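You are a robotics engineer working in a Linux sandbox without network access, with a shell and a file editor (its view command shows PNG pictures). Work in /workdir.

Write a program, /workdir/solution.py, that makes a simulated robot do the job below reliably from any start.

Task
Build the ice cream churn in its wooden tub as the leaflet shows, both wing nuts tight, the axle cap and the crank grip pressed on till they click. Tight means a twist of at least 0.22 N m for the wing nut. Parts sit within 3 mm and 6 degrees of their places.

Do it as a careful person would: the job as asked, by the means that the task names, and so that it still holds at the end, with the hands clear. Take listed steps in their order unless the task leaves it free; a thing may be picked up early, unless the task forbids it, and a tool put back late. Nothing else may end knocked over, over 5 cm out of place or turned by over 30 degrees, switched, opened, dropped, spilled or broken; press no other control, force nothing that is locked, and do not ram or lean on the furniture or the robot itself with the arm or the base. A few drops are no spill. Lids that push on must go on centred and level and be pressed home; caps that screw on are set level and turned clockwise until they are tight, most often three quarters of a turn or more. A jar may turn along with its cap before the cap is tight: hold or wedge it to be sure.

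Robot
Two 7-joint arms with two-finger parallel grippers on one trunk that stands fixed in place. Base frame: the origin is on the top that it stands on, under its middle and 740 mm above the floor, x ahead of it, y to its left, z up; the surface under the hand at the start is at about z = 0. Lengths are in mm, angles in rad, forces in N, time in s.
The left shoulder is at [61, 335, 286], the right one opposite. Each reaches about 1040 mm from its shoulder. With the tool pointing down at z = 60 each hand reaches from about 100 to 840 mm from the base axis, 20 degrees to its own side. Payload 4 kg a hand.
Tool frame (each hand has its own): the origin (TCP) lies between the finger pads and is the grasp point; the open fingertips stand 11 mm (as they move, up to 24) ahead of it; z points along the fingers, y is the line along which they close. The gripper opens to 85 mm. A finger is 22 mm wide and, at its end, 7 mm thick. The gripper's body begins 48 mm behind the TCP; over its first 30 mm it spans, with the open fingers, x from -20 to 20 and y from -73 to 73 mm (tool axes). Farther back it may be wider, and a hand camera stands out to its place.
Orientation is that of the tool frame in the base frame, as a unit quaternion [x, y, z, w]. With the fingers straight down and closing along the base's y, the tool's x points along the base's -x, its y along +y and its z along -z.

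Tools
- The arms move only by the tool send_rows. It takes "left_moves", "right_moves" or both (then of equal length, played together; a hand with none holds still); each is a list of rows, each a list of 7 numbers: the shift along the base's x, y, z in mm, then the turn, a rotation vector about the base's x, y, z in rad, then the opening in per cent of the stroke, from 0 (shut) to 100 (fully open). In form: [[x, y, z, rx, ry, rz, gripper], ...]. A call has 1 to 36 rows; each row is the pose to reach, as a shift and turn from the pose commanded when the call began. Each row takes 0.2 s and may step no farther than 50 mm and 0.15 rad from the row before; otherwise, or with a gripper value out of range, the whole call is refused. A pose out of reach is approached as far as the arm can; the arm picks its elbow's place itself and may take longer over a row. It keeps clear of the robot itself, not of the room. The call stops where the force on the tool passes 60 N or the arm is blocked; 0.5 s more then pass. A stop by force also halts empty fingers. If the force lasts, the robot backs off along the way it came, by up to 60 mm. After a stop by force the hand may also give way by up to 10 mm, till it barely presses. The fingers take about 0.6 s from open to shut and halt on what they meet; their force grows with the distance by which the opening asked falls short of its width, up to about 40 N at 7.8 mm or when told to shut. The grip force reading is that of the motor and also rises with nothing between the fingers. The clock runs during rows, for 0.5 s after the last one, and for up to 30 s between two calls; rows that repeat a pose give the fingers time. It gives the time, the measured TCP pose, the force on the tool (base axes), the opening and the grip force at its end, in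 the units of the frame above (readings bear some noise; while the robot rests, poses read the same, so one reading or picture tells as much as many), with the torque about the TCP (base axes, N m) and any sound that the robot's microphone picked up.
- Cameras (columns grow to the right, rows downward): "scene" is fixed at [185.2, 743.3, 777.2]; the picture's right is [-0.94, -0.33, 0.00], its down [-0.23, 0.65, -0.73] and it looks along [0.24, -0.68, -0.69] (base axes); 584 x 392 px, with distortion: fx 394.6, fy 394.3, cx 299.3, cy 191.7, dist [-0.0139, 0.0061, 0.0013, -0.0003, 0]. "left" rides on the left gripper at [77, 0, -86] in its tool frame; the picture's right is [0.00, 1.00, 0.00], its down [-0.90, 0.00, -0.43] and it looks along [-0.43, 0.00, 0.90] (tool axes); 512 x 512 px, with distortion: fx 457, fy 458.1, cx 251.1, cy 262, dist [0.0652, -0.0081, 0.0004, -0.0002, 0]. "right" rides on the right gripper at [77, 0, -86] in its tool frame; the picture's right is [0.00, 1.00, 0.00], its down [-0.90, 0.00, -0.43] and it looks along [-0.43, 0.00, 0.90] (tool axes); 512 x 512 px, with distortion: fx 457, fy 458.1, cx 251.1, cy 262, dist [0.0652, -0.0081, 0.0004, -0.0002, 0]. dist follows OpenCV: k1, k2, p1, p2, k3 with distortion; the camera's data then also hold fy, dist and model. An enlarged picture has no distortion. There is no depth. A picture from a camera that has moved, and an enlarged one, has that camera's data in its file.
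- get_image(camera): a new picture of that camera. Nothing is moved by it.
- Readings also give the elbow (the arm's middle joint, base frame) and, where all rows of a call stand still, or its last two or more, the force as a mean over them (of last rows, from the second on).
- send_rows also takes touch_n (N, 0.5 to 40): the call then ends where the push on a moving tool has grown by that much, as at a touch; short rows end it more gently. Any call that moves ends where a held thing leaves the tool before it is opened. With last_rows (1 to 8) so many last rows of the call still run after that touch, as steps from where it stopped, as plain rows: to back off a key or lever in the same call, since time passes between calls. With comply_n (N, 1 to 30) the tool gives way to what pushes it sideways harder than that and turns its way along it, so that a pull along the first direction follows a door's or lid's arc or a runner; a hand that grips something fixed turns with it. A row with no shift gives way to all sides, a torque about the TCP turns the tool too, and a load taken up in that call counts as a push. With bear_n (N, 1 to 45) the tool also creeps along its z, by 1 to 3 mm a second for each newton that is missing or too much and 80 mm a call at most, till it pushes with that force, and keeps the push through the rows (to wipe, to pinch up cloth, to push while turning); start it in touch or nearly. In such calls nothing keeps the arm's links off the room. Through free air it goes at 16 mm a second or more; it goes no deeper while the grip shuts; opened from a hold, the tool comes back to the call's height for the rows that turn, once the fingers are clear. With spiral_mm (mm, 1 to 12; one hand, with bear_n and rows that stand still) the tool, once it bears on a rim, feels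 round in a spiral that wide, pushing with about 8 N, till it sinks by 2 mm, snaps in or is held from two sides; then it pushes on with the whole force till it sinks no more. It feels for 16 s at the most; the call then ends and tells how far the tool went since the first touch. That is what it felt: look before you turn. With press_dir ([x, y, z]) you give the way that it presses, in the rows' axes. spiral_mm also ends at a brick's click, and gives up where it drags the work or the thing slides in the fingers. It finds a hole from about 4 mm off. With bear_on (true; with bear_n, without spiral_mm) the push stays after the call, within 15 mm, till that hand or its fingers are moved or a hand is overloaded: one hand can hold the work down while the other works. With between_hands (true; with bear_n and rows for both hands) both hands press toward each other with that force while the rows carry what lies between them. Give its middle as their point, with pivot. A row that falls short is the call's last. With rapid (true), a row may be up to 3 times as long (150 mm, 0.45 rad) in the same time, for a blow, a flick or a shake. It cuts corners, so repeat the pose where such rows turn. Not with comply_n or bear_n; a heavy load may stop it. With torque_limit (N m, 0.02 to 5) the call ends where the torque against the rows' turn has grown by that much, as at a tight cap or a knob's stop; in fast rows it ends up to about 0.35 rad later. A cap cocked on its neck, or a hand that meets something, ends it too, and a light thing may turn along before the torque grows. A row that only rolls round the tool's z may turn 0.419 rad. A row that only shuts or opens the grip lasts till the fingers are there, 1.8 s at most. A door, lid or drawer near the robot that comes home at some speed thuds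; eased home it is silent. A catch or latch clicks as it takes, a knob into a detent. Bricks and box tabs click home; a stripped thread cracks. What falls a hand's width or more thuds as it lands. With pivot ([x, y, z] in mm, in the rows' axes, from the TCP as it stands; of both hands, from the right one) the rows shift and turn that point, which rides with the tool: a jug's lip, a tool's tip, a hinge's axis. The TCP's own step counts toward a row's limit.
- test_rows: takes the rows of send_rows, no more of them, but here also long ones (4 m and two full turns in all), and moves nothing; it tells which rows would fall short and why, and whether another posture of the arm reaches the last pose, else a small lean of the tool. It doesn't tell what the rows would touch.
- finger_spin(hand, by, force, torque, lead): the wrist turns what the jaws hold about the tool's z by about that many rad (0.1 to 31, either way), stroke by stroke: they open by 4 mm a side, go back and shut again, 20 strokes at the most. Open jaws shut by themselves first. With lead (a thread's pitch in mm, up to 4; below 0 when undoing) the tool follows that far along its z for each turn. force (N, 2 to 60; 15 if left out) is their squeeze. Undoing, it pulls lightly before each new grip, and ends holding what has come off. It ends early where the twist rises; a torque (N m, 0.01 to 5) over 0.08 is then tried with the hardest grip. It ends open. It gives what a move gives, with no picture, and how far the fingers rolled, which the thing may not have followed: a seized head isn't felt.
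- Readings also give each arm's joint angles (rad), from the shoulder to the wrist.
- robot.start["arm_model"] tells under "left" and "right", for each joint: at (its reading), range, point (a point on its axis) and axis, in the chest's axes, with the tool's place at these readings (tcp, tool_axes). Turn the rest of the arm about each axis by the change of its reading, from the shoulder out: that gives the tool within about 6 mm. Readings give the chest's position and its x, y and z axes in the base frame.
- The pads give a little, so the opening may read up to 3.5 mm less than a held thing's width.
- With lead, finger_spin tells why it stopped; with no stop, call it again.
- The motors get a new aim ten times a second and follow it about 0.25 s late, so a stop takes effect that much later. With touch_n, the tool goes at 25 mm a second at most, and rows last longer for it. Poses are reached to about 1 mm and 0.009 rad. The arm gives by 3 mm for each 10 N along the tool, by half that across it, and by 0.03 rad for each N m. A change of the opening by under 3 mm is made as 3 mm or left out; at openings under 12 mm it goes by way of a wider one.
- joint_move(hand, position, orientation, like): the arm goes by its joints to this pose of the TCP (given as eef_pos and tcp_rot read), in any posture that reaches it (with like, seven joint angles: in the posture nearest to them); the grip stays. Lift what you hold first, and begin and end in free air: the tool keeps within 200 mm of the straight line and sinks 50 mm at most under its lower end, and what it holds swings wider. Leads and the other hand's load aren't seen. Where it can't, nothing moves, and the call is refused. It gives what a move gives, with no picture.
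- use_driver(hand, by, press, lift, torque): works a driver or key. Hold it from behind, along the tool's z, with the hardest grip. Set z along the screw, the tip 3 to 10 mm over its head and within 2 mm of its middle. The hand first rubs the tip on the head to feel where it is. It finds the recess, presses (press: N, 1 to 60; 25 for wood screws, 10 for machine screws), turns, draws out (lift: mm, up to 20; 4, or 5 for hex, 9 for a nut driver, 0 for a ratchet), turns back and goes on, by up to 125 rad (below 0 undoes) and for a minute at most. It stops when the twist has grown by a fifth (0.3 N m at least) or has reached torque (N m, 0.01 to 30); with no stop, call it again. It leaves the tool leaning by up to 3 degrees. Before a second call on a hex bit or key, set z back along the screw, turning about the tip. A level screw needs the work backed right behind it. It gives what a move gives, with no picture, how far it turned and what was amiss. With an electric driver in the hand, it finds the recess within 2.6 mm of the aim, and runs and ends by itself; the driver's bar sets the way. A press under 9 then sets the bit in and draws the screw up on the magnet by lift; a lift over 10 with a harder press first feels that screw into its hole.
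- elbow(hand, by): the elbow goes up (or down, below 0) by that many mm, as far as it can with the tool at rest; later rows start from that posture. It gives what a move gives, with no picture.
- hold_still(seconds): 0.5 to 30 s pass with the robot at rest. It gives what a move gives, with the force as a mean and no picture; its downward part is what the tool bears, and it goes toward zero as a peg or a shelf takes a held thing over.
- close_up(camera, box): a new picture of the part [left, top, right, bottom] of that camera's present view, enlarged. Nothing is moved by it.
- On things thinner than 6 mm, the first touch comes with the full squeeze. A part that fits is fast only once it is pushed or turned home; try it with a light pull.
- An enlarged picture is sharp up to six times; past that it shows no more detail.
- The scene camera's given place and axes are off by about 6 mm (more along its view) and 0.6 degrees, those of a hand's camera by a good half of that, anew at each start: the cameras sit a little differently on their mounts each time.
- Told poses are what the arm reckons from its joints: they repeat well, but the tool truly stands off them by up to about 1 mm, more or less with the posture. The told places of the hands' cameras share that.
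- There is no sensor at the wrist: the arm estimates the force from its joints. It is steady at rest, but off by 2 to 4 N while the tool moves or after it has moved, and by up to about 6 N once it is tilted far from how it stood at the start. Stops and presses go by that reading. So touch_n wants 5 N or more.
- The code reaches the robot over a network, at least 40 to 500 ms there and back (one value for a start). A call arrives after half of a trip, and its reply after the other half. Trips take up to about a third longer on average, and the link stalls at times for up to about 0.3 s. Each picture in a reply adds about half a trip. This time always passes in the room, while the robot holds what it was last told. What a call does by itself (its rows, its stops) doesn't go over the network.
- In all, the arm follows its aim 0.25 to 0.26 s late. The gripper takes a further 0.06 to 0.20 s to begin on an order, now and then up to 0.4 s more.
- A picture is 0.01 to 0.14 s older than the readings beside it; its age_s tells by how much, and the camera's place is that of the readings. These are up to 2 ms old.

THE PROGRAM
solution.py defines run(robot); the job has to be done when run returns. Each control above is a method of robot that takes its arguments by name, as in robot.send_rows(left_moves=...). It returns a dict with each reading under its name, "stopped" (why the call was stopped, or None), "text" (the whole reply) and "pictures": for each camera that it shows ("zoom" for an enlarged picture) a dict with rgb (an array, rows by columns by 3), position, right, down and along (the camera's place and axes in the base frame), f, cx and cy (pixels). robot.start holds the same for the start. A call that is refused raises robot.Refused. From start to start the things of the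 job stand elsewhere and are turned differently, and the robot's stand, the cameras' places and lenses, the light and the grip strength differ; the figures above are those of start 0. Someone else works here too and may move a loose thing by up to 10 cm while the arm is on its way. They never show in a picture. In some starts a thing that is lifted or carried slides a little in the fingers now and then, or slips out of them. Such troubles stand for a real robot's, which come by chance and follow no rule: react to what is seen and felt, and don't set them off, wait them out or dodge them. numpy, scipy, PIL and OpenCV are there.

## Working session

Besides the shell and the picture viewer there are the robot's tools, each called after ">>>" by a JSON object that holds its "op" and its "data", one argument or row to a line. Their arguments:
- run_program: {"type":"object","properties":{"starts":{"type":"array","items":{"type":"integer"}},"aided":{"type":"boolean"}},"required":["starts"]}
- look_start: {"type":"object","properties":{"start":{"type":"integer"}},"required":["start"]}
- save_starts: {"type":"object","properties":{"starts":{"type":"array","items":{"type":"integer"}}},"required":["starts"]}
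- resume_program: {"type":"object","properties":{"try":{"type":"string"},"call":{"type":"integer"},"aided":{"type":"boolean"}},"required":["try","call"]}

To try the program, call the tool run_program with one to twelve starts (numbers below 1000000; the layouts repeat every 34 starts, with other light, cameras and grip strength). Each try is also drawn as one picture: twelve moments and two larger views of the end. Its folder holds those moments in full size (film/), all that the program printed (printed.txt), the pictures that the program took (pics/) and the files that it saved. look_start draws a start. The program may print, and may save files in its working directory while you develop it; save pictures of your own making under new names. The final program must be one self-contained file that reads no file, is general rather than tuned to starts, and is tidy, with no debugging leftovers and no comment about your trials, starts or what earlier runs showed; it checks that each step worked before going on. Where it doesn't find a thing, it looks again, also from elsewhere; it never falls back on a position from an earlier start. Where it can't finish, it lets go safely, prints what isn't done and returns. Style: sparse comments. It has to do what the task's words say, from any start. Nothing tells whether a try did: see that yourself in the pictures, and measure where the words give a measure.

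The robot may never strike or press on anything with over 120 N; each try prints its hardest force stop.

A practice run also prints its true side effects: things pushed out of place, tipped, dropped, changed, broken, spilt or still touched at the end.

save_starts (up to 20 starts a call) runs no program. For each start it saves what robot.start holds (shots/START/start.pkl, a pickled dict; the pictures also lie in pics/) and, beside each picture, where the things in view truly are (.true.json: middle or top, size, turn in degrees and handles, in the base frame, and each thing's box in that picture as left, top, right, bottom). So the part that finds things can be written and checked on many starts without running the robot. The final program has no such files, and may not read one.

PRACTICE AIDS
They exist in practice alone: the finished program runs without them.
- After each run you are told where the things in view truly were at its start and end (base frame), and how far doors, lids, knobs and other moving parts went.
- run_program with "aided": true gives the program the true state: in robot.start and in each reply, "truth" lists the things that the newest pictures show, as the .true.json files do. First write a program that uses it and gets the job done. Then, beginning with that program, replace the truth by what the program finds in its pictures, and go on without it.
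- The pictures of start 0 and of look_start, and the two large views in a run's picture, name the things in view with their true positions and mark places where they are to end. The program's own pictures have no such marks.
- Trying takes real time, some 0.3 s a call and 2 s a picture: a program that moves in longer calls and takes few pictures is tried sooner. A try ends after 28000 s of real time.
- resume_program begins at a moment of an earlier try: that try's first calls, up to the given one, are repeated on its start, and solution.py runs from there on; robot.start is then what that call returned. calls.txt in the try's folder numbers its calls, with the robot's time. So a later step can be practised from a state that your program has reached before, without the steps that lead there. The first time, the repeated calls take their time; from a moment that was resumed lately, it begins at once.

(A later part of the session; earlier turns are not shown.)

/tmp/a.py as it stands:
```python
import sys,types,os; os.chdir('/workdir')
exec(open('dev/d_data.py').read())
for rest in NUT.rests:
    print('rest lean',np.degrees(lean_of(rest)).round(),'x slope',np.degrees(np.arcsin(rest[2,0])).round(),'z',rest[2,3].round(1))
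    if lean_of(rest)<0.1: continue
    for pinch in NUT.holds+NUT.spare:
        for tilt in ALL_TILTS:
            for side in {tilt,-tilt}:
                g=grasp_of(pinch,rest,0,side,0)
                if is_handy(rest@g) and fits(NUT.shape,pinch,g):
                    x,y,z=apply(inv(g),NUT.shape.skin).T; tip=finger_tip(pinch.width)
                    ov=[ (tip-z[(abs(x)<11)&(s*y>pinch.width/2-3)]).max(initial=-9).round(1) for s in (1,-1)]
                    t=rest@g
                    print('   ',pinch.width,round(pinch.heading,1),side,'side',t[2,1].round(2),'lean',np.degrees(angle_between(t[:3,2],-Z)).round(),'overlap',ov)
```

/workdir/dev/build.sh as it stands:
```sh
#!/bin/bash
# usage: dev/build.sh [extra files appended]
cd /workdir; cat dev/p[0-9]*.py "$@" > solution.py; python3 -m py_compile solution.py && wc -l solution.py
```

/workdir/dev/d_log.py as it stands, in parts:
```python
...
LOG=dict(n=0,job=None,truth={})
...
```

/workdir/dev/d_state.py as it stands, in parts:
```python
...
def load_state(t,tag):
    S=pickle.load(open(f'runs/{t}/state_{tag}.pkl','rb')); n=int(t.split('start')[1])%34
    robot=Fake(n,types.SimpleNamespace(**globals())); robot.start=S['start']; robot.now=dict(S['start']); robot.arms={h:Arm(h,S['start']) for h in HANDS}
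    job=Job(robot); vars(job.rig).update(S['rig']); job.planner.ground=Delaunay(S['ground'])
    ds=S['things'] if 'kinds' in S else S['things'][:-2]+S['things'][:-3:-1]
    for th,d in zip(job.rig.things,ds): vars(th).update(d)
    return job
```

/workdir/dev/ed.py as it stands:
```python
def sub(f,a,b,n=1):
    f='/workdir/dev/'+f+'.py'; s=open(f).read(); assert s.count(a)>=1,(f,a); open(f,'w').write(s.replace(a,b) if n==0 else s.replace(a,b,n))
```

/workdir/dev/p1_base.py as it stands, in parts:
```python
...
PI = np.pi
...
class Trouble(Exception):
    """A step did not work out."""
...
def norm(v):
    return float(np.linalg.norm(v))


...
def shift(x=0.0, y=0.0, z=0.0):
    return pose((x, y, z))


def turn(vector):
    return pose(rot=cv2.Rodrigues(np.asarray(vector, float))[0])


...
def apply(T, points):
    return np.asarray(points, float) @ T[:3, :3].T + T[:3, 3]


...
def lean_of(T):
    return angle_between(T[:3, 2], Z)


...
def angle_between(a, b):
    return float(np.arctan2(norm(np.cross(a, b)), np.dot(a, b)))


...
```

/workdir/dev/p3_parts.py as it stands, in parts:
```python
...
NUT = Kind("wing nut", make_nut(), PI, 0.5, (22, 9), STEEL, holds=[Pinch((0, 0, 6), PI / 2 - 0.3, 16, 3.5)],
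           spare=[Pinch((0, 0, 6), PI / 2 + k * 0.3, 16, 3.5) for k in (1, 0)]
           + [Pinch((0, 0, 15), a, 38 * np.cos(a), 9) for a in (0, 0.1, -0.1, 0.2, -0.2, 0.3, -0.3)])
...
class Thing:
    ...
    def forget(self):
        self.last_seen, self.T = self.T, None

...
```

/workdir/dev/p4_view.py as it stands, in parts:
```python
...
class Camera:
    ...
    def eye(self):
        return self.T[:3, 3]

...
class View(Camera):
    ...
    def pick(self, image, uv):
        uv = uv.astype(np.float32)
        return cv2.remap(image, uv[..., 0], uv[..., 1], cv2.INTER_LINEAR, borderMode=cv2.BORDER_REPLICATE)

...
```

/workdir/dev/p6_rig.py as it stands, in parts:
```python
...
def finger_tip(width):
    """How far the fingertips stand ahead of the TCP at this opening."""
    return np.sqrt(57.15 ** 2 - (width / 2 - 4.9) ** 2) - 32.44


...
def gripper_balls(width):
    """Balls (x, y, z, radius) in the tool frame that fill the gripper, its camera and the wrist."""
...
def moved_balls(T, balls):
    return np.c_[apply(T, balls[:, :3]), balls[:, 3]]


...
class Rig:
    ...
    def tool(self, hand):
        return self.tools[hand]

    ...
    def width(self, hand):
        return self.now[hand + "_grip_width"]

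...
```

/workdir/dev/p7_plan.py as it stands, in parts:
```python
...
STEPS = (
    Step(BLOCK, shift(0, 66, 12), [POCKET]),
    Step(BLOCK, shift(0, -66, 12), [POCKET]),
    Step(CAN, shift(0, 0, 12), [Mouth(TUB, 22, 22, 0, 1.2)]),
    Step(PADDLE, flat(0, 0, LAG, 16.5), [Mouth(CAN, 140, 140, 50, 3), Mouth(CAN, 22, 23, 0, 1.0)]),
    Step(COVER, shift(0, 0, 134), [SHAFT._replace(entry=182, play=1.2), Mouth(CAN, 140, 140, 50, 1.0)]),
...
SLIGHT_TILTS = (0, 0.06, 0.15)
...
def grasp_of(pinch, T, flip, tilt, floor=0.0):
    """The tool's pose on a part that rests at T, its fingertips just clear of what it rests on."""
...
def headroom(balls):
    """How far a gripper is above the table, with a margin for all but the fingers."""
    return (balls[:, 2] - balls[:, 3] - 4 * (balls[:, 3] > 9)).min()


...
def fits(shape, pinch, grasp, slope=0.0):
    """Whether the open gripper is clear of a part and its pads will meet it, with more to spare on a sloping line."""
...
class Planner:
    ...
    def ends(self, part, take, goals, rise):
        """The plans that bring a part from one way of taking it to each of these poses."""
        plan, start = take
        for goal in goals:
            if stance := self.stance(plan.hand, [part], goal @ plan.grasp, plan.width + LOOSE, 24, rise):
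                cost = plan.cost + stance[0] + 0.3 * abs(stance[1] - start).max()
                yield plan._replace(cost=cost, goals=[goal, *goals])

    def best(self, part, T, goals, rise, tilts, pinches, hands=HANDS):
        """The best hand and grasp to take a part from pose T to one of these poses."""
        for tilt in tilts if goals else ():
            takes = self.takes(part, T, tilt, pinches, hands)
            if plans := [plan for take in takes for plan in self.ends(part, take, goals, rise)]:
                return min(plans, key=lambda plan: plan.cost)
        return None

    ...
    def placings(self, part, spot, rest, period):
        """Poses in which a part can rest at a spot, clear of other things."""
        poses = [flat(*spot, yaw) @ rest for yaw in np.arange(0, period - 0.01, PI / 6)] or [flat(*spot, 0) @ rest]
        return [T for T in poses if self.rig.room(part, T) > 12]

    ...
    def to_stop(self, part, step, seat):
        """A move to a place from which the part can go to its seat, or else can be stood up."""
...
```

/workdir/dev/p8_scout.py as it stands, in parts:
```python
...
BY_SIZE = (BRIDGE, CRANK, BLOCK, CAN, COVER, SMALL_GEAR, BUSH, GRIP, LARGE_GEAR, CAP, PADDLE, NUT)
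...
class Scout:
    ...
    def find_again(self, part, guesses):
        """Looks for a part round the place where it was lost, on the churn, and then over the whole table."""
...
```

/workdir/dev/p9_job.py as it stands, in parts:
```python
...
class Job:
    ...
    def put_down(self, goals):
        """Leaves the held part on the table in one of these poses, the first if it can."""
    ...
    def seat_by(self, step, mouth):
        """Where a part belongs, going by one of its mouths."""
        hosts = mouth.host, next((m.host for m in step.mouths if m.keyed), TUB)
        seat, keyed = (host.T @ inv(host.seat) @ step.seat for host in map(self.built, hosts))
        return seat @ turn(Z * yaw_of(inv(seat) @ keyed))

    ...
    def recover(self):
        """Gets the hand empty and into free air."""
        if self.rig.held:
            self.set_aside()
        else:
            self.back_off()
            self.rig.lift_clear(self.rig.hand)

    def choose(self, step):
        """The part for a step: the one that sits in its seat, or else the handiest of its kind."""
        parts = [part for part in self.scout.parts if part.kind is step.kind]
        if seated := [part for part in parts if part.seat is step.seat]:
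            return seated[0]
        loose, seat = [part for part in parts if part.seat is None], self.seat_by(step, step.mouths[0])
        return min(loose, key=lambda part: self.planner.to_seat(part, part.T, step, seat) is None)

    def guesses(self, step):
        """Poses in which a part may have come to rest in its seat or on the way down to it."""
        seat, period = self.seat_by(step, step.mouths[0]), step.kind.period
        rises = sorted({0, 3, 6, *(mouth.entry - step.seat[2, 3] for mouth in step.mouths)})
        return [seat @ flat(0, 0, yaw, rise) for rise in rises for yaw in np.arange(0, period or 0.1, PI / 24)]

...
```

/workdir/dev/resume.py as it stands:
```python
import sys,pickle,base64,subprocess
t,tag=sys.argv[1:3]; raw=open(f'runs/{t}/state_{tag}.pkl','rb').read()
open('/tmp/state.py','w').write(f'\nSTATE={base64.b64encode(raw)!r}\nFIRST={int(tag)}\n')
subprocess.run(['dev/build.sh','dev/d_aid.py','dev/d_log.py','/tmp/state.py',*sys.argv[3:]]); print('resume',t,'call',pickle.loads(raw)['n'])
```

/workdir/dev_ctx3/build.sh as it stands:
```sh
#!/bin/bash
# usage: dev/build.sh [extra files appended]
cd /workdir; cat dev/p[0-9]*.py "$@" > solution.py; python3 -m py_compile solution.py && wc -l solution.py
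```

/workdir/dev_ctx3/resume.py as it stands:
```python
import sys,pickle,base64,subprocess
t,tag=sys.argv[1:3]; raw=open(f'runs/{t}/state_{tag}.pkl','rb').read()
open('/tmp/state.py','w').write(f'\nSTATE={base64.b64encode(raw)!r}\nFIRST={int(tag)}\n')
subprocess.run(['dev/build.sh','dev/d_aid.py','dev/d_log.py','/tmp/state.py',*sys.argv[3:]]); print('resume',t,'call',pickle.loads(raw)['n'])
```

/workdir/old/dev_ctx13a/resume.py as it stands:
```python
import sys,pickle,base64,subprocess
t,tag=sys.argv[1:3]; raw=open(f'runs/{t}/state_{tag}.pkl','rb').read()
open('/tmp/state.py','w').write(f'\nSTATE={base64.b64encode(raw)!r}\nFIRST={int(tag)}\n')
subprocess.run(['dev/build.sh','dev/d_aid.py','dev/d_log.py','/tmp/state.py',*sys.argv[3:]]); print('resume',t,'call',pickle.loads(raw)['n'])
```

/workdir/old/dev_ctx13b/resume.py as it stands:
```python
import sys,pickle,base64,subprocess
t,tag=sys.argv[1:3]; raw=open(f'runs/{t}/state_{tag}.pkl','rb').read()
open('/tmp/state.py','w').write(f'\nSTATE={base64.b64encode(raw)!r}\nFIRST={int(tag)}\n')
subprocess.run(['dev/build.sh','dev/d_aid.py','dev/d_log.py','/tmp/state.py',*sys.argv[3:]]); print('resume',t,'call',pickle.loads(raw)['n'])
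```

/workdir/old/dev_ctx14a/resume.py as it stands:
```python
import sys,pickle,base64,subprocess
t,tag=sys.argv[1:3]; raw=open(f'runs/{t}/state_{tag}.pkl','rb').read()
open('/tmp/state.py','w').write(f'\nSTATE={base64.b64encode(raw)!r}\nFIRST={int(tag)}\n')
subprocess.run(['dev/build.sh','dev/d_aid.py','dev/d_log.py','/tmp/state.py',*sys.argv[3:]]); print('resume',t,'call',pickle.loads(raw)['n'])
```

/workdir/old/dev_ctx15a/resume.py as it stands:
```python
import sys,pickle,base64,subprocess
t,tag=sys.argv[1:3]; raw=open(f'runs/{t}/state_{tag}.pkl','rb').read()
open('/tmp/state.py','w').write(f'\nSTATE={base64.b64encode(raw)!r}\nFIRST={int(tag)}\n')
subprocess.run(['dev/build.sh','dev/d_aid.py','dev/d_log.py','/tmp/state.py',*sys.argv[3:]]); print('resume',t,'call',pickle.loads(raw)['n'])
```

View /tmp/m.png

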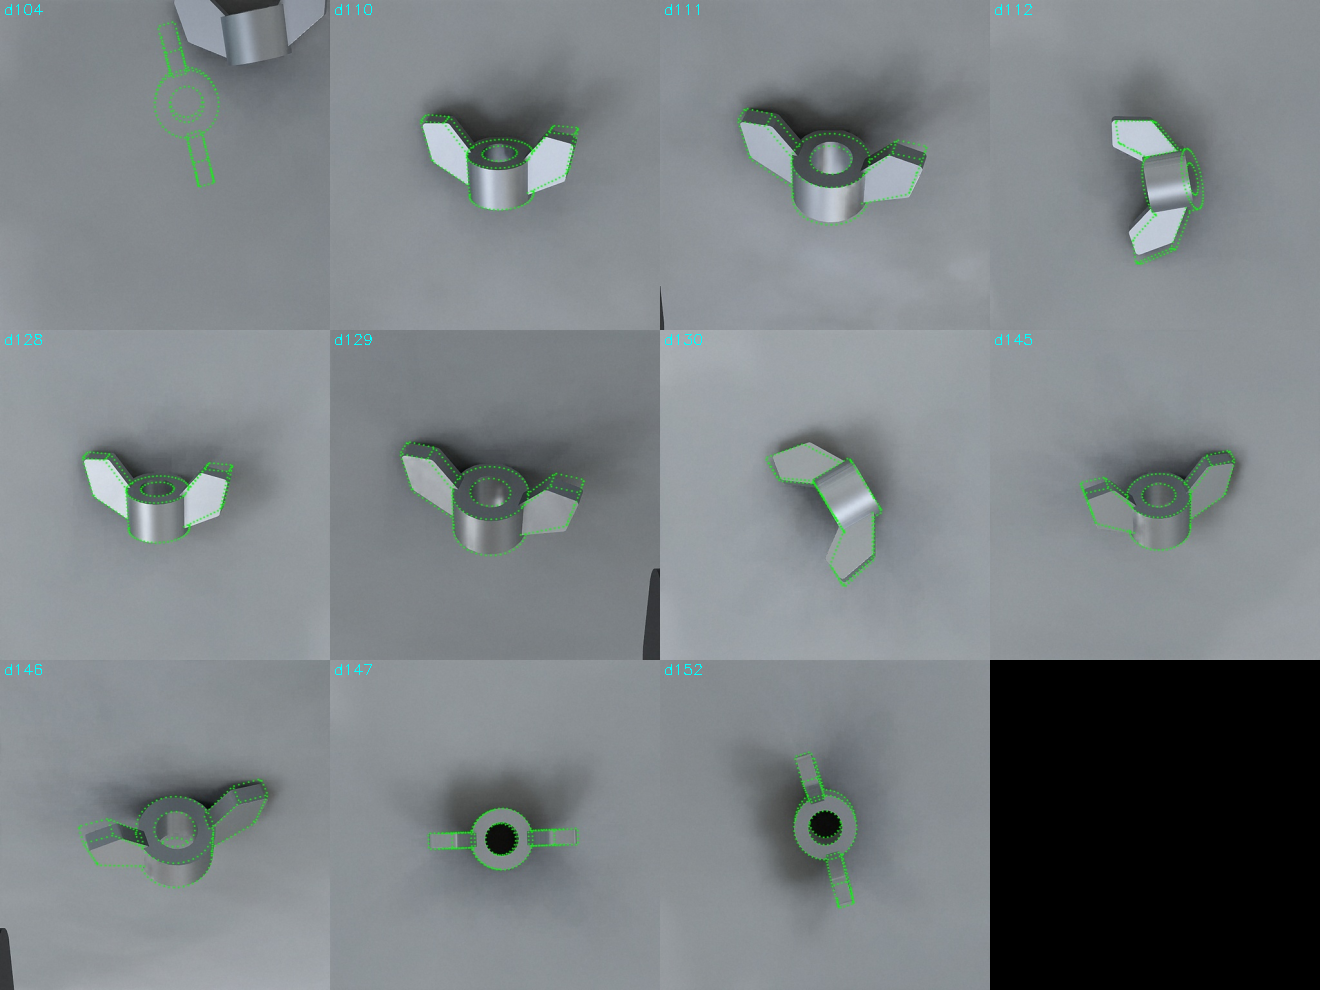

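```bash
cd /workdir; cat > /tmp/e.py <<'E'
from ed import sub
sub('p7_plan','''    least = max(floor, 0.0) + 1.5 + 11 * abs(x)''','''    least = (floor + 1.5) * (floor > 4) + 11 * abs(x)''')
sub('p7_plan','''its fingertips just clear of what it rests on."""''','''its fingertips no lower than what it rests on."""''')
sub('p7_plan','''    between = y[(abs(x) < 11) & (z < finger_tip(pinch.width) - 1.5 - 7 * abs(slope)) & (abs(y) < pinch.width / 2 + 8)]
''','''    between = y[(abs(x) < 11) & (z < finger_tip(pinch.width) - 3 - 7 * abs(slope)) & (abs(y) < pinch.width / 2 + 8)]
''')
E
cd dev; PYTHONPATH=. python3 /tmp/e.py; cd ..; dev/build.sh; python3 /tmp/a.py | awk '/rest lean 90|rest lean 108/{p=1} /rest lean (43|130|180)/{p=0} p' | cut -c1-100 | sed 's/np.float64//g' | awk '{ $1=substr($1,1,5); print}' | head -70; cat > /tmp/b.py <<'E'
import sys,types,os; os.chdir('/workdir')
exec(open('dev/d_data.py').read())
for k in BY_SIZE:
    print(k.name,[[fits(k.shape,p,grasp_of(p,np.eye(4),0,t)) for t in SLIGHT_TILTS] for p in k.holds],[fits(k.shape,p,grasp_of(p,np.eye(4),0,0)) for p in k.spare])
E
python3 /tmp/b.py | sed 's/np.True_/T/g;s/np.False_/F/g;s/True/T/g;s/False/F/g'
```

```text
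2511 solution.py
rest lean 90.0 x slope 11.0 z 8.0
38.0 0 -0.8 side 0.2 lean 45.0 overlap [(4.5), (4.7)]
38.0 0 -1.0 side 0.2 lean 34.0 overlap [(3.6), (3.6)]
38.0 0 -1.55 side 0.2 lean 11.0 overlap [(3.2), (3.2)]
38.0 0 -1.9 side 0.2 lean 22.0 overlap [(3.3), (3.4)]
38.0 0 -2.2 side 0.2 lean 38.0 overlap [(3.4), (3.8)]
37.81 -0.1 -0.35 side 0.1 lean 70.0 overlap [(17.0), (13.9)]
37.81 -0.1 -0.6 side 0.1 lean 56.0 overlap [(14.1), (8.8)]
37.81 -0.1 -0.8 side 0.1 lean 44.0 overlap [(11.2), (6.5)]
37.81 -0.1 -1.0 side 0.1 lean 33.0 overlap [(8.8), (5.8)]
37.81 -0.1 -1.3 side 0.1 lean 16.0 overlap [(7.3), (3.9)]
37.81 -0.1 -1.55 side 0.1 lean 6.0 overlap [(8.4), (4.8)]
37.81 -0.1 -1.9 side 0.1 lean 20.0 overlap [(8.5), (5.3)]
37.81 -0.1 -2.2 side 0.1 lean 36.0 overlap [(10.3), (5.6)]
37.81 -0.1 -2.5 side 0.1 lean 53.0 overlap [(13.6), (8.2)]
37.81 -0.1 -2.8 side 0.1 lean 71.0 overlap [(20.8), (14.5)]
37.24 -0.2 -0.35 side -0.0 lean 70.0 overlap [(16.3), (13.8)]
37.24 -0.2 -0.6 side -0.0 lean 56.0 overlap [(15.0), (11.0)]
37.24 -0.2 -0.8 side -0.0 lean 44.0 overlap [(13.4), (8.3)]
37.24 -0.2 -1.0 side -0.0 lean 33.0 overlap [(12.2), (6.1)]
37.24 -0.2 -1.3 side -0.0 lean 16.0 overlap [(11.9), (5.0)]
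37.24 -0.2 -1.55 side -0.0 lean 1.0 overlap [(13.4), (6.2)]
37.24 -0.2 -1.9 side -0.0 lean 19.0 overlap [(12.7), (6.6)]
37.24 -0.2 -2.2 side -0.0 lean 36.0 overlap [(14.5), (7.9)]
37.24 -0.2 -2.5 side -0.0 lean 53.0 overlap [(17.7), (10.4)]
37.24 -0.2 -2.8 side -0.0 lean 70.0 overlap [(20.0), (18.2)]
36.30 -0.3 -0.35 side -0.1 lean 70.0 overlap [(18.4), (4.9)]
rest lean 90.0 x slope -19.0 z 8.0
37.24 0.2 -0.35 side -0.13 lean 70.0 overlap [(6.8), (18.1)]
37.24 0.2 -0.6 side -0.13 lean 56.0 overlap [(3.4), (15.2)]
36.30 0.3 -0.35 side -0.03 lean 70.0 overlap [(9.2), (17.2)]
36.30 0.3 -0.6 side -0.03 lean 56.0 overlap [(6.1), (16.1)]
36.30 0.3 -0.8 side -0.03 lean 44.0 overlap [(4.5), (14.5)]
36.30 0.3 -1.0 side -0.03 lean 33.0 overlap [(4.7), (13.2)]
36.30 0.3 -1.3 side -0.03 lean 16.0 overlap [(3.2), (13.0)]
36.30 0.3 -1.55 side -0.03 lean 2.0 overlap [(4.3), (14.5)]
36.30 0.3 -1.9 side -0.03 lean 19.0 overlap [(4.1), (13.6)]
36.30 0.3 -2.2 side -0.03 lean 36.0 overlap [(3.8), (15.4)]
36.30 0.3 -2.5 side -0.03 lean 53.0 overlap [(5.4), (18.6)]
36.30 0.3 -2.8 side -0.03 lean 70.0 overlap [(9.1), (20.8)]
rest lean 108.0 x slope -11.0 z 10.9
38.0 0 1.9 side -0.19 lean 11.0 overlap [(4.1), (4.1)]
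38.0 0 2.2 side -0.19 lean 21.0 overlap [(4.0), (4.0)]
37.81 -0.1 0.6 side -0.09 lean 73.0 overlap [(13.1), (19.0)]
37.81 -0.1 0.8 side -0.09 lean 62.0 overlap [(8.3), (14.2)]
37.81 -0.1 1.0 side -0.09 lean 51.0 overlap [(6.5), (10.2)]
37.81 -0.1 1.3 side -0.09 lean 34.0 overlap [(3.7), (7.3)]
37.81 -0.1 1.9 side -0.09 lean 5.0 overlap [(5.8), (8.8)]
37.81 -0.1 2.2 side -0.09 lean 19.0 overlap [(6.2), (8.5)]
37.81 -0.1 2.5 side -0.09 lean 36.0 overlap [(4.6), (9.7)]
37.81 -0.1 -3.1 side -0.09 lean 75.0 overlap [(22.1), (22.0)]
37.24 -0.2 0.6 side 0.0 lean 73.0 overlap [(13.1), (18.4)]
37.24 -0.2 0.8 side 0.0 lean 62.0 overlap [(9.6), (17.0)]
37.24 -0.2 1.0 side 0.0 lean 50.0 overlap [(6.8), (14.6)]
37.24 -0.2 1.3 side 0.0 lean 33.0 overlap [(4.2), (11.2)]
37.24 -0.2 1.9 side 0.0 lean 1.0 overlap [(7.2), (13.3)]
37.24 -0.2 2.2 side 0.0 lean 18.0 overlap [(7.4), (12.4)]
37.24 -0.2 2.5 side 0.0 lean 36.0 overlap [(6.8), (14.0)]
37.24 -0.2 2.8 side 0.0 lean 53.0 overlap [(7.3), (17.1)]
37.24 -0.2 3.1 side 0.0 lean 70.0 overlap [(19.7), (19.9)]
37.24 -0.2 -3.1 side 0.0 lean 75.0 overlap [(20.5), (20.4)]
36.30 -0.3 0.6 side 0.1 lean 73.0 overlap [(6.9), (21.1)]
36.30 -0.3 0.8 side 0.1 lean 62.0 overlap [(4.3), (18.9)]
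36.30 -0.3 1.9 side 0.1 lean 6.0 overlap [(2.6), (11.7)]
bridge [[T, T, T]] [T, T, T, T, T, T, T, T, T, T, T]
crank [[T, T, T]] [T, T, T, T, T, T, T, T, T]
freezer block [[T, T, T], [T, T, T]] [T, T, F, F, T, T, F, F, F, F, F, F]
cream can [[T, T, T]] []
cover [[T, T, T]] [T, F]
small gear [[T, T, T], [T, T, T], [T, T, T]] []
bush [[T, T, T]] []
crank grip [[T, T, T]] []
large gear [[T, T, T]] [T, T, T, T, T]
axle cap [[T, T, T]] []
paddle [[T, T, T], [T, T, T], [T, T, T], [T, T, T]] [T, T, T, T, T, T, T, T]
wing nut [[T, T, T]] [T, T, T, T, T, T, T, T, T]
```

```bash
cd /workdir; cat > /tmp/n.py <<'E'

def build(self,step):
    LOG['t']=-100; rig=self.rig; pl=self.planner; part=self.choose(step); seat=self.seat_by(step,step.mouths[0]); rng=np.random.default_rng(globals().get('SEED',0))
    def tr(): return [(t['centre'],t['tilt']) for t in LOG['last'] if t['name']=='wing nut' and t['centre'][2]<40 and norm(np.array(t['centre'])-apply(part.T if part.T is not None else part.last_seen,(0,0,9)))<60]
    for k in range(globals().get('N',14)):
        try:
            if part.T is None: self.scout.find_again(part,self.guesses(step))
            lean=np.degrees(lean_of(part.T))
            if lean<10:
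                rest=shift(z=8.5)@turn(X*PI/2)
                spots=pl.spots(part); goals=[T@S for T in pl.placings(part,spots[rng.integers(3)],rest,2*PI) for S in NUT.turns]; rng.shuffle(goals)
                plan=pl.best(part,part.T,list(goals[:6]),30,(0.8,0.6),[NUT.spare[2]])
                self.pick(part,plan); self.put_down(plan.goals); print('laid'); continue
            plan=pl.to_stop(part,step,seat); tool=plan.start@plan.grasp
            msg=f'lean {lean:.0f} roll {np.degrees(np.arcsin(part.T[2,0])):.0f} z {part.T[2,3]:.1f} w {plan.width:.1f} tilt {np.degrees(angle_between(tool[:3,2],-Z)):.0f} side {tool[2,1]:.2f} true {tr()}'
            try: self.pick(part,plan)
            finally: print(msg,'->',rig.width(plan.hand),end=' ')
            self.put_down(plan.goals); print('put',np.degrees(lean_of(plan.goals[0])).round())
        except Trouble as e:
            print('TROUBLE',e)
            if isinstance(e,Lost): part.forget()
            pl.shunned.clear()
            self.recover()
    raise Trouble('end')
Job.build=build
E
python3 dev/resume.py 049_start132 7 /tmp/n.py
```

```text
2720 solution.py
resume 049_start132 call 435
```

>>> {"op": "resume_program", "data": {
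  "try": "049_start132",
  "call": 435,
  "aided": true
}}

```text
start 132: the program ran to its end; ended at 779 s after 10 calls; force stops 0; side effects: none; picture: runs/050_start132/film.png
truly, at the start (base frame, mm): freezer block middle [537.0, 195.0, 66.0], turned -87.0 degrees; freezer block middle [540.0, 87.0, 66.0], turned -7.0 degrees; cream can middle [544.0, 336.0, 64.0], turned -174.0 degrees; clear churn cover middle [464.0, 470.0, 11.0], turned 86.0 degrees; churn bridge middle [519.0, -182.0, 26.0], turned -84.0 degrees; brass bush middle [490.0, 213.0, 9.0], turned -25.0 degrees; small gear middle [174.0, 273.0, 5.0], turned 8.0 degrees; large gear middle [539.0, 15.0, 11.0], turned 166.0 degrees; crank arm middle [312.0, -171.0, 15.0], turned -101.0 degrees; wing nut middle [207.0, -16.0, 9.0], turned 111.0 degrees; wing nut middle [442.0, -67.0, 9.0], turned 173.0 degrees; axle cap middle [601.0, -230.0, 8.0], turned 160.0 degrees; wooden crank grip middle [380.0, -278.0, 12.0], turned 0.0 degrees; churn tub middle [345.0, 100.0, 90.0], turned -90.0 degrees; leaflet middle [743.0, 87.0, 133.0], turned -87.0 degrees
truly, at the end (base frame, mm): freezer block middle [412.0, 101.0, 78.0], turned -90.0 degrees; freezer block middle [279.0, 100.0, 78.0], turned -89.0 degrees; cream can middle [344.0, 100.0, 76.0], turned -157.0 degrees; churn paddle middle [344.0, 99.0, 102.0], turned -30.0 degrees; clear churn cover middle [344.0, 99.0, 145.0], turned 41.0 degrees; churn bridge middle [345.0, 100.0, 186.0], turned -90.0 degrees; brass bush middle [490.0, 213.0, 9.0], turned -25.0 degrees; small gear middle [174.0, 273.0, 5.0], turned 8.0 degrees; large gear middle [539.0, 15.0, 11.0], turned 166.0 degrees; crank arm middle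 [312.0, -171.0, 15.0], turned -101.0 degrees; wing nut middle [345.0, -12.0, 179.0], turned -155.0 degrees; wing nut middle [442.0, -67.0, 9.0], turned 173.0 degrees; axle cap middle [601.0, -230.0, 8.0], turned 160.0 degrees; wooden crank grip middle [380.0, -285.0, 12.0], turned -78.0 degrees
Traceback (most recent call last):
  File "solution.py", line 2688, in run
    job.complete(left)
    ~~~~~~~~~~~~^^^^^^
  File "solution.py", line 2464, in complete
    self.build(step)
    ~~~~~~~~~~^^^^^^
  File "solution.py", line 2708, in build
    self.pick(part,plan); self.put_down(plan.goals); print('laid'); continue
    ~~~~~~~~~^^^^^^^^^^^
  File "solution.py", line 2614, in pick
    log(f'  plan {part.name} {plan.hand} cost={plan.cost:.1f} w={plan.width} tilt={np.degrees(angle_between((plan.start@plan.grasp)[:3,2],-Z)):.0f}/{np.degrees(angle_between((plan.goals[0]@plan.grasp)[:3,2],-Z)):.0f} from {show(plan.start).round()} to {show(plan.goals[0]).round()} cpu={time.process_time():.0f}')
                              ^^^^^^^^^
AttributeError: 'NoneType' object has no attribute 'hand'
```

```bash
cd /workdir; sed -i 's/list(goals\[:6\]),30,(0.8,0.6)/list(goals),30,(0.8,0.6,1.0,0.35)/' /tmp/n.py; sed -i 's/rest=shift(z=8.5)@turn(X\*PI\/2)/rest=shift(z=10)@turn(X*PI\/2)/' /tmp/n.py; python3 dev/resume.py 049_start132 7 /tmp/n.py
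```

```text
2720 solution.py
resume 049_start132 call 435
```

>>> {"op": "resume_program", "data": {
  "try": "049_start132",
  "call": 435,
  "aided": true
}}

```text
start 132: the program ran to its end; ended at 778 s after 10 calls; force stops 0; side effects: none; picture: runs/051_start132/film.png
truly, at the start (base frame, mm): freezer block middle [537.0, 195.0, 66.0], turned -87.0 degrees; freezer block middle [540.0, 87.0, 66.0], turned -7.0 degrees; cream can middle [544.0, 336.0, 64.0], turned -174.0 degrees; clear churn cover middle [464.0, 470.0, 11.0], turned 86.0 degrees; churn bridge middle [519.0, -182.0, 26.0], turned -84.0 degrees; brass bush middle [490.0, 213.0, 9.0], turned -25.0 degrees; small gear middle [174.0, 273.0, 5.0], turned 8.0 degrees; large gear middle [539.0, 15.0, 11.0], turned 166.0 degrees; crank arm middle [312.0, -171.0, 15.0], turned -101.0 degrees; wing nut middle [207.0, -16.0, 9.0], turned 111.0 degrees; wing nut middle [442.0, -67.0, 9.0], turned 173.0 degrees; axle cap middle [601.0, -230.0, 8.0], turned 160.0 degrees; wooden crank grip middle [380.0, -278.0, 12.0], turned 0.0 degrees; churn tub middle [345.0, 100.0, 90.0], turned -90.0 degrees; leaflet middle [743.0, 87.0, 133.0], turned -87.0 degrees
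truly, at the end (base frame, mm): freezer block middle [412.0, 101.0, 78.0], turned -90.0 degrees; freezer block middle [279.0, 100.0, 78.0], turned -89.0 degrees; cream can middle [344.0, 100.0, 76.0], turned -157.0 degrees; churn paddle middle [344.0, 99.0, 102.0], turned -30.0 degrees; clear churn cover middle [344.0, 99.0, 145.0], turned 41.0 degrees; churn bridge middle [345.0, 100.0, 186.0], turned -90.0 degrees; brass bush middle [490.0, 213.0, 9.0], turned -25.0 degrees; small gear middle [174.0, 273.0, 5.0], turned 8.0 degrees; large gear middle [539.0, 15.0, 11.0], turned 166.0 degrees; crank arm middle [312.0, -171.0, 15.0], turned -101.0 degrees; wing nut middle [345.0, -12.0, 179.0], turned -155.0 degrees; wing nut middle [442.0, -67.0, 9.0], turned 173.0 degrees; axle cap middle [601.0, -230.0, 8.0], turned 160.0 degrees; wooden crank grip middle [380.0, -285.0, 12.0], turned -78.0 degrees
Traceback (most recent call last):
  File "solution.py", line 2688, in run
    job.complete(left)
    ~~~~~~~~~~~~^^^^^^
  File "solution.py", line 2464, in complete
    self.build(step)
    ~~~~~~~~~~^^^^^^
  File "solution.py", line 2708, in build
    self.pick(part,plan); self.put_down(plan.goals); print('laid'); continue
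    ~~~~~~~~~^^^^^^^^^^^
  File "solution.py", line 2614, in pick
    log(f'  plan {part.name} {plan.hand} cost={plan.cost:.1f} w={plan.width} tilt={np.degrees(angle_between((plan.start@plan.grasp)[:3,2],-Z)):.0f}/{np.degrees(angle_between((plan.goals[0]@plan.grasp)[:3,2],-Z)):.0f} from {show(plan.start).round()} to {show(plan.goals[0]).round()} cpu={time.process_time():.0f}')
                              ^^^^^^^^^
AttributeError: 'NoneType' object has no attribute 'hand'
```

```bash
cd /workdir; cat dev/d_fm.py | head -40; cat > /tmp/c.py <<'E'
exec(open('/workdir/dev/d_fm.py').read())
job=load_state('049_start132',7); rig=job.rig; pl=job.planner; step=STEPS[7]; part=job.choose(step)
rest=shift(z=10)@turn(X*PI/2); spots=pl.spots(part); print(spots, part.T[:3,3])
goals=[T@S for T in pl.placings(part,spots[0],rest,2*PI) for S in NUT.turns]; print(len(goals), NUT.spare[2])
for tilt in (0.35,0.6,0.8,1.0):
    takes=list(pl.takes(part,part.T,tilt,[NUT.spare[2]])); print(tilt,len(takes),[len(list(pl.ends(part,t,goals,30))) for t in takes])
    for t in takes[:2]:
        tool=goals[0]@t[0].grasp; print('  ',tool[2].round(2), headroom(moved_balls(tool,gripper_balls(46))))
E
python3 /tmp/c.py
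```

```text
exec(open('/workdir/dev/d_state.py').read())
KINDS={k.name.replace(' ',''):k for k in TRUTH_NAMES.values()}
def unpack(p): return View(dict(rgb=cv2.imdecode(p['png'],1),f=p['f'],cx=p['centre'][0],cy=p['centre'][1]),p['T'],[(FINGER,T) for T in p['fingers']])
def fm(f):
    r=pickle.load(open(f,'rb')); r['kind']=k=KINDS[r['name']]; r['f']=f[5:-4]
    for n in('others','loose'): r[n]=[(KINDS[a].shape,T) for a,T in r.get(n,[])]
    return r
def terr(r,T):
    k=r['kind']; c=[(np.array(t['centre'])-apply(T,k.shape.box.mean(0)),t) for t in (r['truth2'] or [])+(r['truth'] or []) if TRUTH_NAMES.get(t['name']) is k]
    return min(c,key=lambda x:norm(x[0])) if c else (np.full(3,999.),dict(tilt=-1))
[[np.float64(440.4235350179988), np.float64(-96.78592740810205)], [np.float64(200.42353501799877), np.float64(-66.78592740810205)], [np.float64(560.4235350179988), np.float64(-126.78592740810205)], [np.float64(470.4235350179988), np.float64(-216.78592740810205)], [np.float64(560.4235350179988), np.float64(143.21407259189795)], [np.float64(200.42353501799877), np.float64(-186.78592740810205)], [np.float64(410.4235350179988), np.float64(323.21407259189795)]] [439.99 -63.68   0.  ]
24 Pinch(middle=(0, 0, 15), heading=0, width=np.float64(38.0), depth=9, slope=0.0, steepest=3.141592653589793)
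0.35 12 [0, 0, 0, 0, 0, 0, 0, 0, 0, 0, 0, 0]
   [0.94 0.   0.34 5.22] -140.21722936823772
   [0.94 0.   0.34 5.22] -140.21722936823772
0.6 8 [0, 0, 0, 0, 0, 0, 0, 0]
   [0.83 0.   0.56 2.13] -198.68003563943034
   [0.83 0.   0.56 2.13] -198.68003563943034
0.8 2 [0, 0]
   [ 0.7   0.   -0.72 20.  ] -1.9689900899892336
   [-0.7   0.    0.72 -0.  ] -240.51491153211617
1.0 0 []
```

```bash
cd /workdir; python3 - <<'E'
s=open('/tmp/n.py').read()
s=s.replace("rest=shift(z=10)@turn(X*PI/2)","rest=shift(z=17)@turn(X*PI/2)@turn(Z*rng.uniform(-.15,.15))").replace("for T in pl.placings(part,spots[rng.integers(3)],rest,2*PI)","for spot in spots[:4] for T in pl.placings(part,spot,rest,2*PI)").replace("(0.8,0.6,1.0,0.35),[NUT.spare[2]])","(0.6,0.8,0.35),[NUT.spare[2]]) or pl.best(part,part.T,list(goals),30,(0.6,0.8,0.35),NUT.spare)").replace("list(goals),30","list(goals[:40]),30")
open('/tmp/n.py','w').write(s)
E
cat > /tmp/c.py <<'E'
exec(open('/workdir/dev/d_fm.py').read())
job=load_state('049_start132',7); rig=job.rig; pl=job.planner; step=STEPS[7]; part=job.choose(step)
rest=shift(z=17)@turn(X*PI/2); spots=pl.spots(part)
goals=[T@S for spot in spots[:4] for T in pl.placings(part,spot,rest,2*PI) for S in NUT.turns]; np.random.shuffle(goals)
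print(pl.best(part,part.T,list(goals[:40]),30,(0.6,0.8,0.35),[NUT.spare[2]]) is not None)
E
python3 /tmp/c.py; python3 dev/resume.py 049_start132 7 /tmp/n.py
```

```text
True
2720 solution.py
resume 049_start132 call 435
```

>>> {"op": "resume_program", "data": {
  "try": "049_start132",
  "call": 435,
  "aided": true
}}

```text
start 132: the program ran to its end; ended at 1745 s after 440 calls; force stops 0; side effects: none; picture: runs/052_start132/film.png
truly, at the start (base frame, mm): freezer block middle [537.0, 195.0, 66.0], turned -87.0 degrees; freezer block middle [540.0, 87.0, 66.0], turned -7.0 degrees; cream can middle [544.0, 336.0, 64.0], turned -174.0 degrees; clear churn cover middle [464.0, 470.0, 11.0], turned 86.0 degrees; churn bridge middle [519.0, -182.0, 26.0], turned -84.0 degrees; brass bush middle [490.0, 213.0, 9.0], turned -25.0 degrees; small gear middle [174.0, 273.0, 5.0], turned 8.0 degrees; large gear middle [539.0, 15.0, 11.0], turned 166.0 degrees; crank arm middle [312.0, -171.0, 15.0], turned -101.0 degrees; wing nut middle [207.0, -16.0, 9.0], turned 111.0 degrees; wing nut middle [442.0, -67.0, 9.0], turned 173.0 degrees; axle cap middle [601.0, -230.0, 8.0], turned 160.0 degrees; wooden crank grip middle [380.0, -278.0, 12.0], turned 0.0 degrees; churn tub middle [345.0, 100.0, 90.0], turned -90.0 degrees; leaflet middle [743.0, 87.0, 133.0], turned -87.0 degrees
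truly, at the end (base frame, mm): freezer block middle [412.0, 101.0, 78.0], turned -90.0 degrees; freezer block middle [279.0, 100.0, 78.0], turned -89.0 degrees; cream can middle [344.0, 100.0, 76.0], turned -157.0 degrees; churn paddle middle [344.0, 99.0, 102.0], turned -30.0 degrees; clear churn cover middle [344.0, 99.0, 145.0], turned 41.0 degrees; churn bridge middle [345.0, 100.0, 186.0], turned -90.0 degrees; brass bush middle [490.0, 213.0, 9.0], turned -25.0 degrees; small gear middle [174.0, 273.0, 5.0], turned 8.0 degrees; large gear middle [539.0, 15.0, 11.0], turned 166.0 degrees; crank arm middle [311.0, -178.0, 15.0], turned -102.0 degrees; wing nut middle [345.0, -12.0, 179.0], turned -155.0 degrees; wing nut middle [477.0, -191.0, 8.0], turned -173.0 degrees; axle cap middle [601.0, -230.0, 8.0], turned 160.0 degrees; wooden crank grip middle [380.0, -285.0, 12.0], turned -78.0 degrees
laid
lean 90 roll -19 z 8.0 w 36.3 tilt 33 side -0.03 true [([460.0, -210.0, 8.0], 90)] -> 37.1 put 7.0
laid
lean 90 roll 11 z 8.0 w 37.2 tilt 33 side -0.00 true [([458.0, -216.0, 8.0], 90)] -> 36.4 put 0.0
laid
lean 130 roll -0 z 13.0 w 38.0 tilt 41 side -0.00 true [([479.0, -199.0, 7.0], 132)] -> 37.1 put 24.0
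laid
lean 90 roll -11 z 8.0 w 37.2 tilt 33 side -0.00 true [([458.0, -210.0, 8.0], 90)] -> 36.7 put 0.0
laid
lean 90 roll -19 z 8.0 w 36.3 tilt 33 side -0.03 true [([548.0, -132.0, 8.0], 90)] -> 37.1 put 7.0
laid
lean 90 roll -19 z 8.0 w 36.3 tilt 19 side -0.03 true [] -> 0.0 TROUBLE the fingers missed the wing nut
lean 90 roll -19 z 8.0 w 36.3 tilt 33 side 0.03 true [([474.0, -204.0, 8.0], 90)] -> 37.1 TROUBLE the wing nut left the fingers
lean 90 roll 11 z 8.0 w 37.2 tilt 33 side 0.00 true [([473.0, -193.0, 8.0], 90)] -> 24.1 TROUBLE the fingers missed the wing nut
Trouble: [1736s] end.
gave up ['the wing nut', 'the bush']
```

```bash
cd /workdir; grep -n "plan wing\|identify\| pick \|approach wingnut\|measure_hold\|left the\|lift_clear" runs/052_start132/log.txt | tail -32 | cut -c1-230
```

```text
310:1476 #762 lift_clear l [0.0, 0.1, 30.3, -0.0] {'touch_n': 20} tcp=[458.  -65.1  67. ] F=[-1.4, 1.0, -0.3] w=45.7  
321:   [90] identify/examine wing nut ok=True seed=[440. -97.   8.] rank=13.7 rel=0.94 at [439.5 -96.1  -0.   -0.    0.  -11.4] lean=0 true-est=[-0.5  1.1  0. ] yaw=169.0 tilt=0 15s
323:  plan wing nut left cost=5.4 w=38.0 tilt=34/56 from [439. -96.  -0.  -0.   0. -11.] to [ 470. -217.   17.  -87.   26.  -21.] cpu=258
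325:   [91] locate_approach wingnut d=[0.2 0.7 0.  0.  0.  3.5] sc=0.35>0.46/231 at [439.7 -95.3  -0.   -0.    0.   -7.8] true-est=[-0.7  0.3  0. ] yaw=169.0 tilt=0
328:   [92] approach wingnut d=[-0.  -0.3  0.4 -0.  -0.   0.5] sc=0.33>0.36/223 at [439.6 -95.7   0.4  -0.    0.   -7.3] true-est=[-0.6  0.7 -0.4] yaw=169.0 tilt=0
330:1527 #783 pick l [0.0, 0.0, 0.0, 0.0]  tcp=[ 438.7 -103.1   26.5] F=[-1.0, -0.4, -0.4] w=38.2  
331:1529 #784 lift_clear l [0.1, 0.1, 30.1, -0.0] {'touch_n': 20} part=[439.6 -96.4  30.4] F=[-0.2, 0.1, 0.6] w=38.2  
332:   [93] measure_hold wingnut d=[-0.1  0.  -1.1  0.   0.3 -0.1] sc=0.18>0.38/211 at [439.5 -97.   31.4  -0.4  -0.   -7.4] true-est=[-0.5  1.9 -0.4] yaw=169.0 tilt=0
337:   [94] measure_hold wingnut d=[ 0.   0.  -0.2  0.  -0.  -0.1] sc=0.40>0.41/212 at [ 471.2 -215.9   46.8  -86.9   26.3  -20.5] true-est=[-1.7  0.1 -1.7] yaw=150.0 tilt=90
342:1546 #795 lift_clear l [-0.1, 0.0, 30.3, -0.0] {'touch_n': 20} tcp=[ 494.6 -178.2   67. ] F=[-1.5, 1.0, 0.2] w=46.1  
353:   [99] identify/examine wing nut ok=False seed=[ 329. -140.    7.] rank=4.8 rel=0.32 at [ 334.1 -144.1    5.5   43.2   19.6  -81.8] lean=43 true-est=[141.9 -54.   -4. ] yaw=147.0 tilt=90 17s
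355:  plan wing nut left cost=5.5 w=36.302786586773024 tilt=19/21 from [ 336. -135.    8.   91.  -24.  -52.] to [444. -89.   8.  89. -10. -37.] cpu=286
357:   [100] locate_approach wingnut d=[ 0.2  5.9  0.  -0.  -0.   7. ] sc=0.13>0.29/225 at [ 335.8 -128.9    8.    91.6  -18.6  -47.1] true-est=[144.2 -68.4   0. ] yaw=147.0 tilt=90
360:   [101] approach wingnut d=[-0.2  0.3  0.  -0.  -0.  -0.4] sc=0.18>0.21/223 at [ 335.5 -128.6    8.    91.6  -18.9  -47.3] true-est=[144.5 -68.7  -0. ] yaw=147.0 tilt=90
362:1602 #815 pick l [0.0, 0.0, 0.0, 0.0]  tcp=[ 330.2 -139.1   33.2] F=[-0.4, 2.3, 10.5] w=0.0  
365:1607 #818 lift_clear l [-0.0, 0.2, 30.0, -0.0] {'touch_n': 20} tcp=[ 334.9 -132.6   80.8] F=[1.1, -0.5, 0.6] w=7.9  
376:   [106] identify/examine wing nut ok=True seed=[ 473. -206.    7.] rank=10.4 rel=0.73 at [ 468.5 -213.7    8.    13.6  106.1   96.1] lean=90 true-est=[0.5 2.2 0. ] yaw=147.0 tilt=90 16s
378:  plan wing nut left cost=4.8 w=36.302786586773024 tilt=33/50 from [ 469. -214.    8.  -92.   12.  -41.] to [440. -97.   1.  -7.   3. -77.] cpu=316
380:   [107] locate_approach wingnut d=[ 0.5  0.7  0.   0.  -0.  -1. ] sc=0.38>0.55/241 at [ 469.  -213.     8.   -91.8   12.6  -41.4] true-est=[-0.1  1.6  0. ] yaw=147.0 tilt=90
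383:   [108] approach wingnut d=[ 0.2  0.1  0.1 -0.   0.   0.4] sc=0.49>0.50/242 at [ 469.2 -213.     8.1  -91.8   12.3  -41.1] true-est=[-0.2  1.5 -0.1] yaw=147.0 tilt=90
385:1666 #838 pick l [0.0, 0.0, 0.0, 0.0]  tcp=[ 479.8 -196.5   26.9] F=[0.1, 0.7, 0.5] w=37.1  
386:1667 #839 lift_clear l [0.1, -0.0, 30.3, 0.0] {'touch_n': 20} part=[ 469.4 -212.9   38.2] F=[-0.5, 0.9, -0.4] w=37.1  
387:   [109] measure_hold wingnut d=[-0.1  0.2 -0.7 -0.  -0.1 -0. ] sc=0.25>0.47/241 at [ 469.7 -212.7   38.9  -91.9   12.3  -41.2] true-est=[-0.7  0.3 -0.9] yaw=146.0 tilt=90
388:1670 #841 swing l  J part=[ 469.1 -212.1  134.5] F=[0.2, 0.9, -0.1] w=0.0 the held thing left the tool thud
391:1673 #844 lift_clear l [0.1, 0.2, 30.1, -0.0] {'touch_n': 20} tcp=[ 486.1 -184.6  203. ] F=[-0.7, -1.2, -0.8] w=7.9  
402:   [114] identify/examine wing nut ok=True seed=[ 474. -195.    7.] rank=11.0 rel=0.78 at [ 475.9 -203.3    8.     8.3 -113.7 -109.9] lean=90 true-est=[0.2 1.9 0. ] yaw=-161.0 tilt=90 16s
404:  plan wing nut right cost=7.6 w=37.24252995796718 tilt=33/57 from [ 476. -203.    8.    8. -114. -110.] to [ 440.  -97.    0.   -0.   -0. -120.] cpu=342
406:   [115] locate_approach wingnut d=[-1.4  2.5  0.  -0.   0.   3.8] sc=0.09>0.34/231 at [ 474.5 -200.9    8.    11.9 -112.  -107.5] true-est=[ 2.1 -0.4  0. ] yaw=-161.0 tilt=90
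409:   [116] approach wingnut d=[ 0.6 -0.4 -0.7 -0.   0.   1.2] sc=0.15>0.25/244 at [ 475.1 -201.3    7.3   13.  -111.4 -106.8] true-est=[1.7 0.1 0.7] yaw=-161.0 tilt=90
411:1732 #867 pick r [0.0, 0.0, 0.0, 0.0]  tcp=[ 466.5 -181.7   27.6] F=[-2.0, 1.6, 3.3] w=24.1  
414:1736 #870 lift_clear r [-0.1, -0.1, 30.2, 0.0] {'touch_n': 20} tcp=[ 460.8 -170.4   77.2] F=[0.7, -0.8, -1.1] w=32.4  
418:1740 #873 lift_clear r [-0.0, 0.3, 30.0, 0.0] {'touch_n': 20} tcp=[ 455.2 -158.8  127.1] F=[-0.7, 1.3, 0.5] w=40.3  
```

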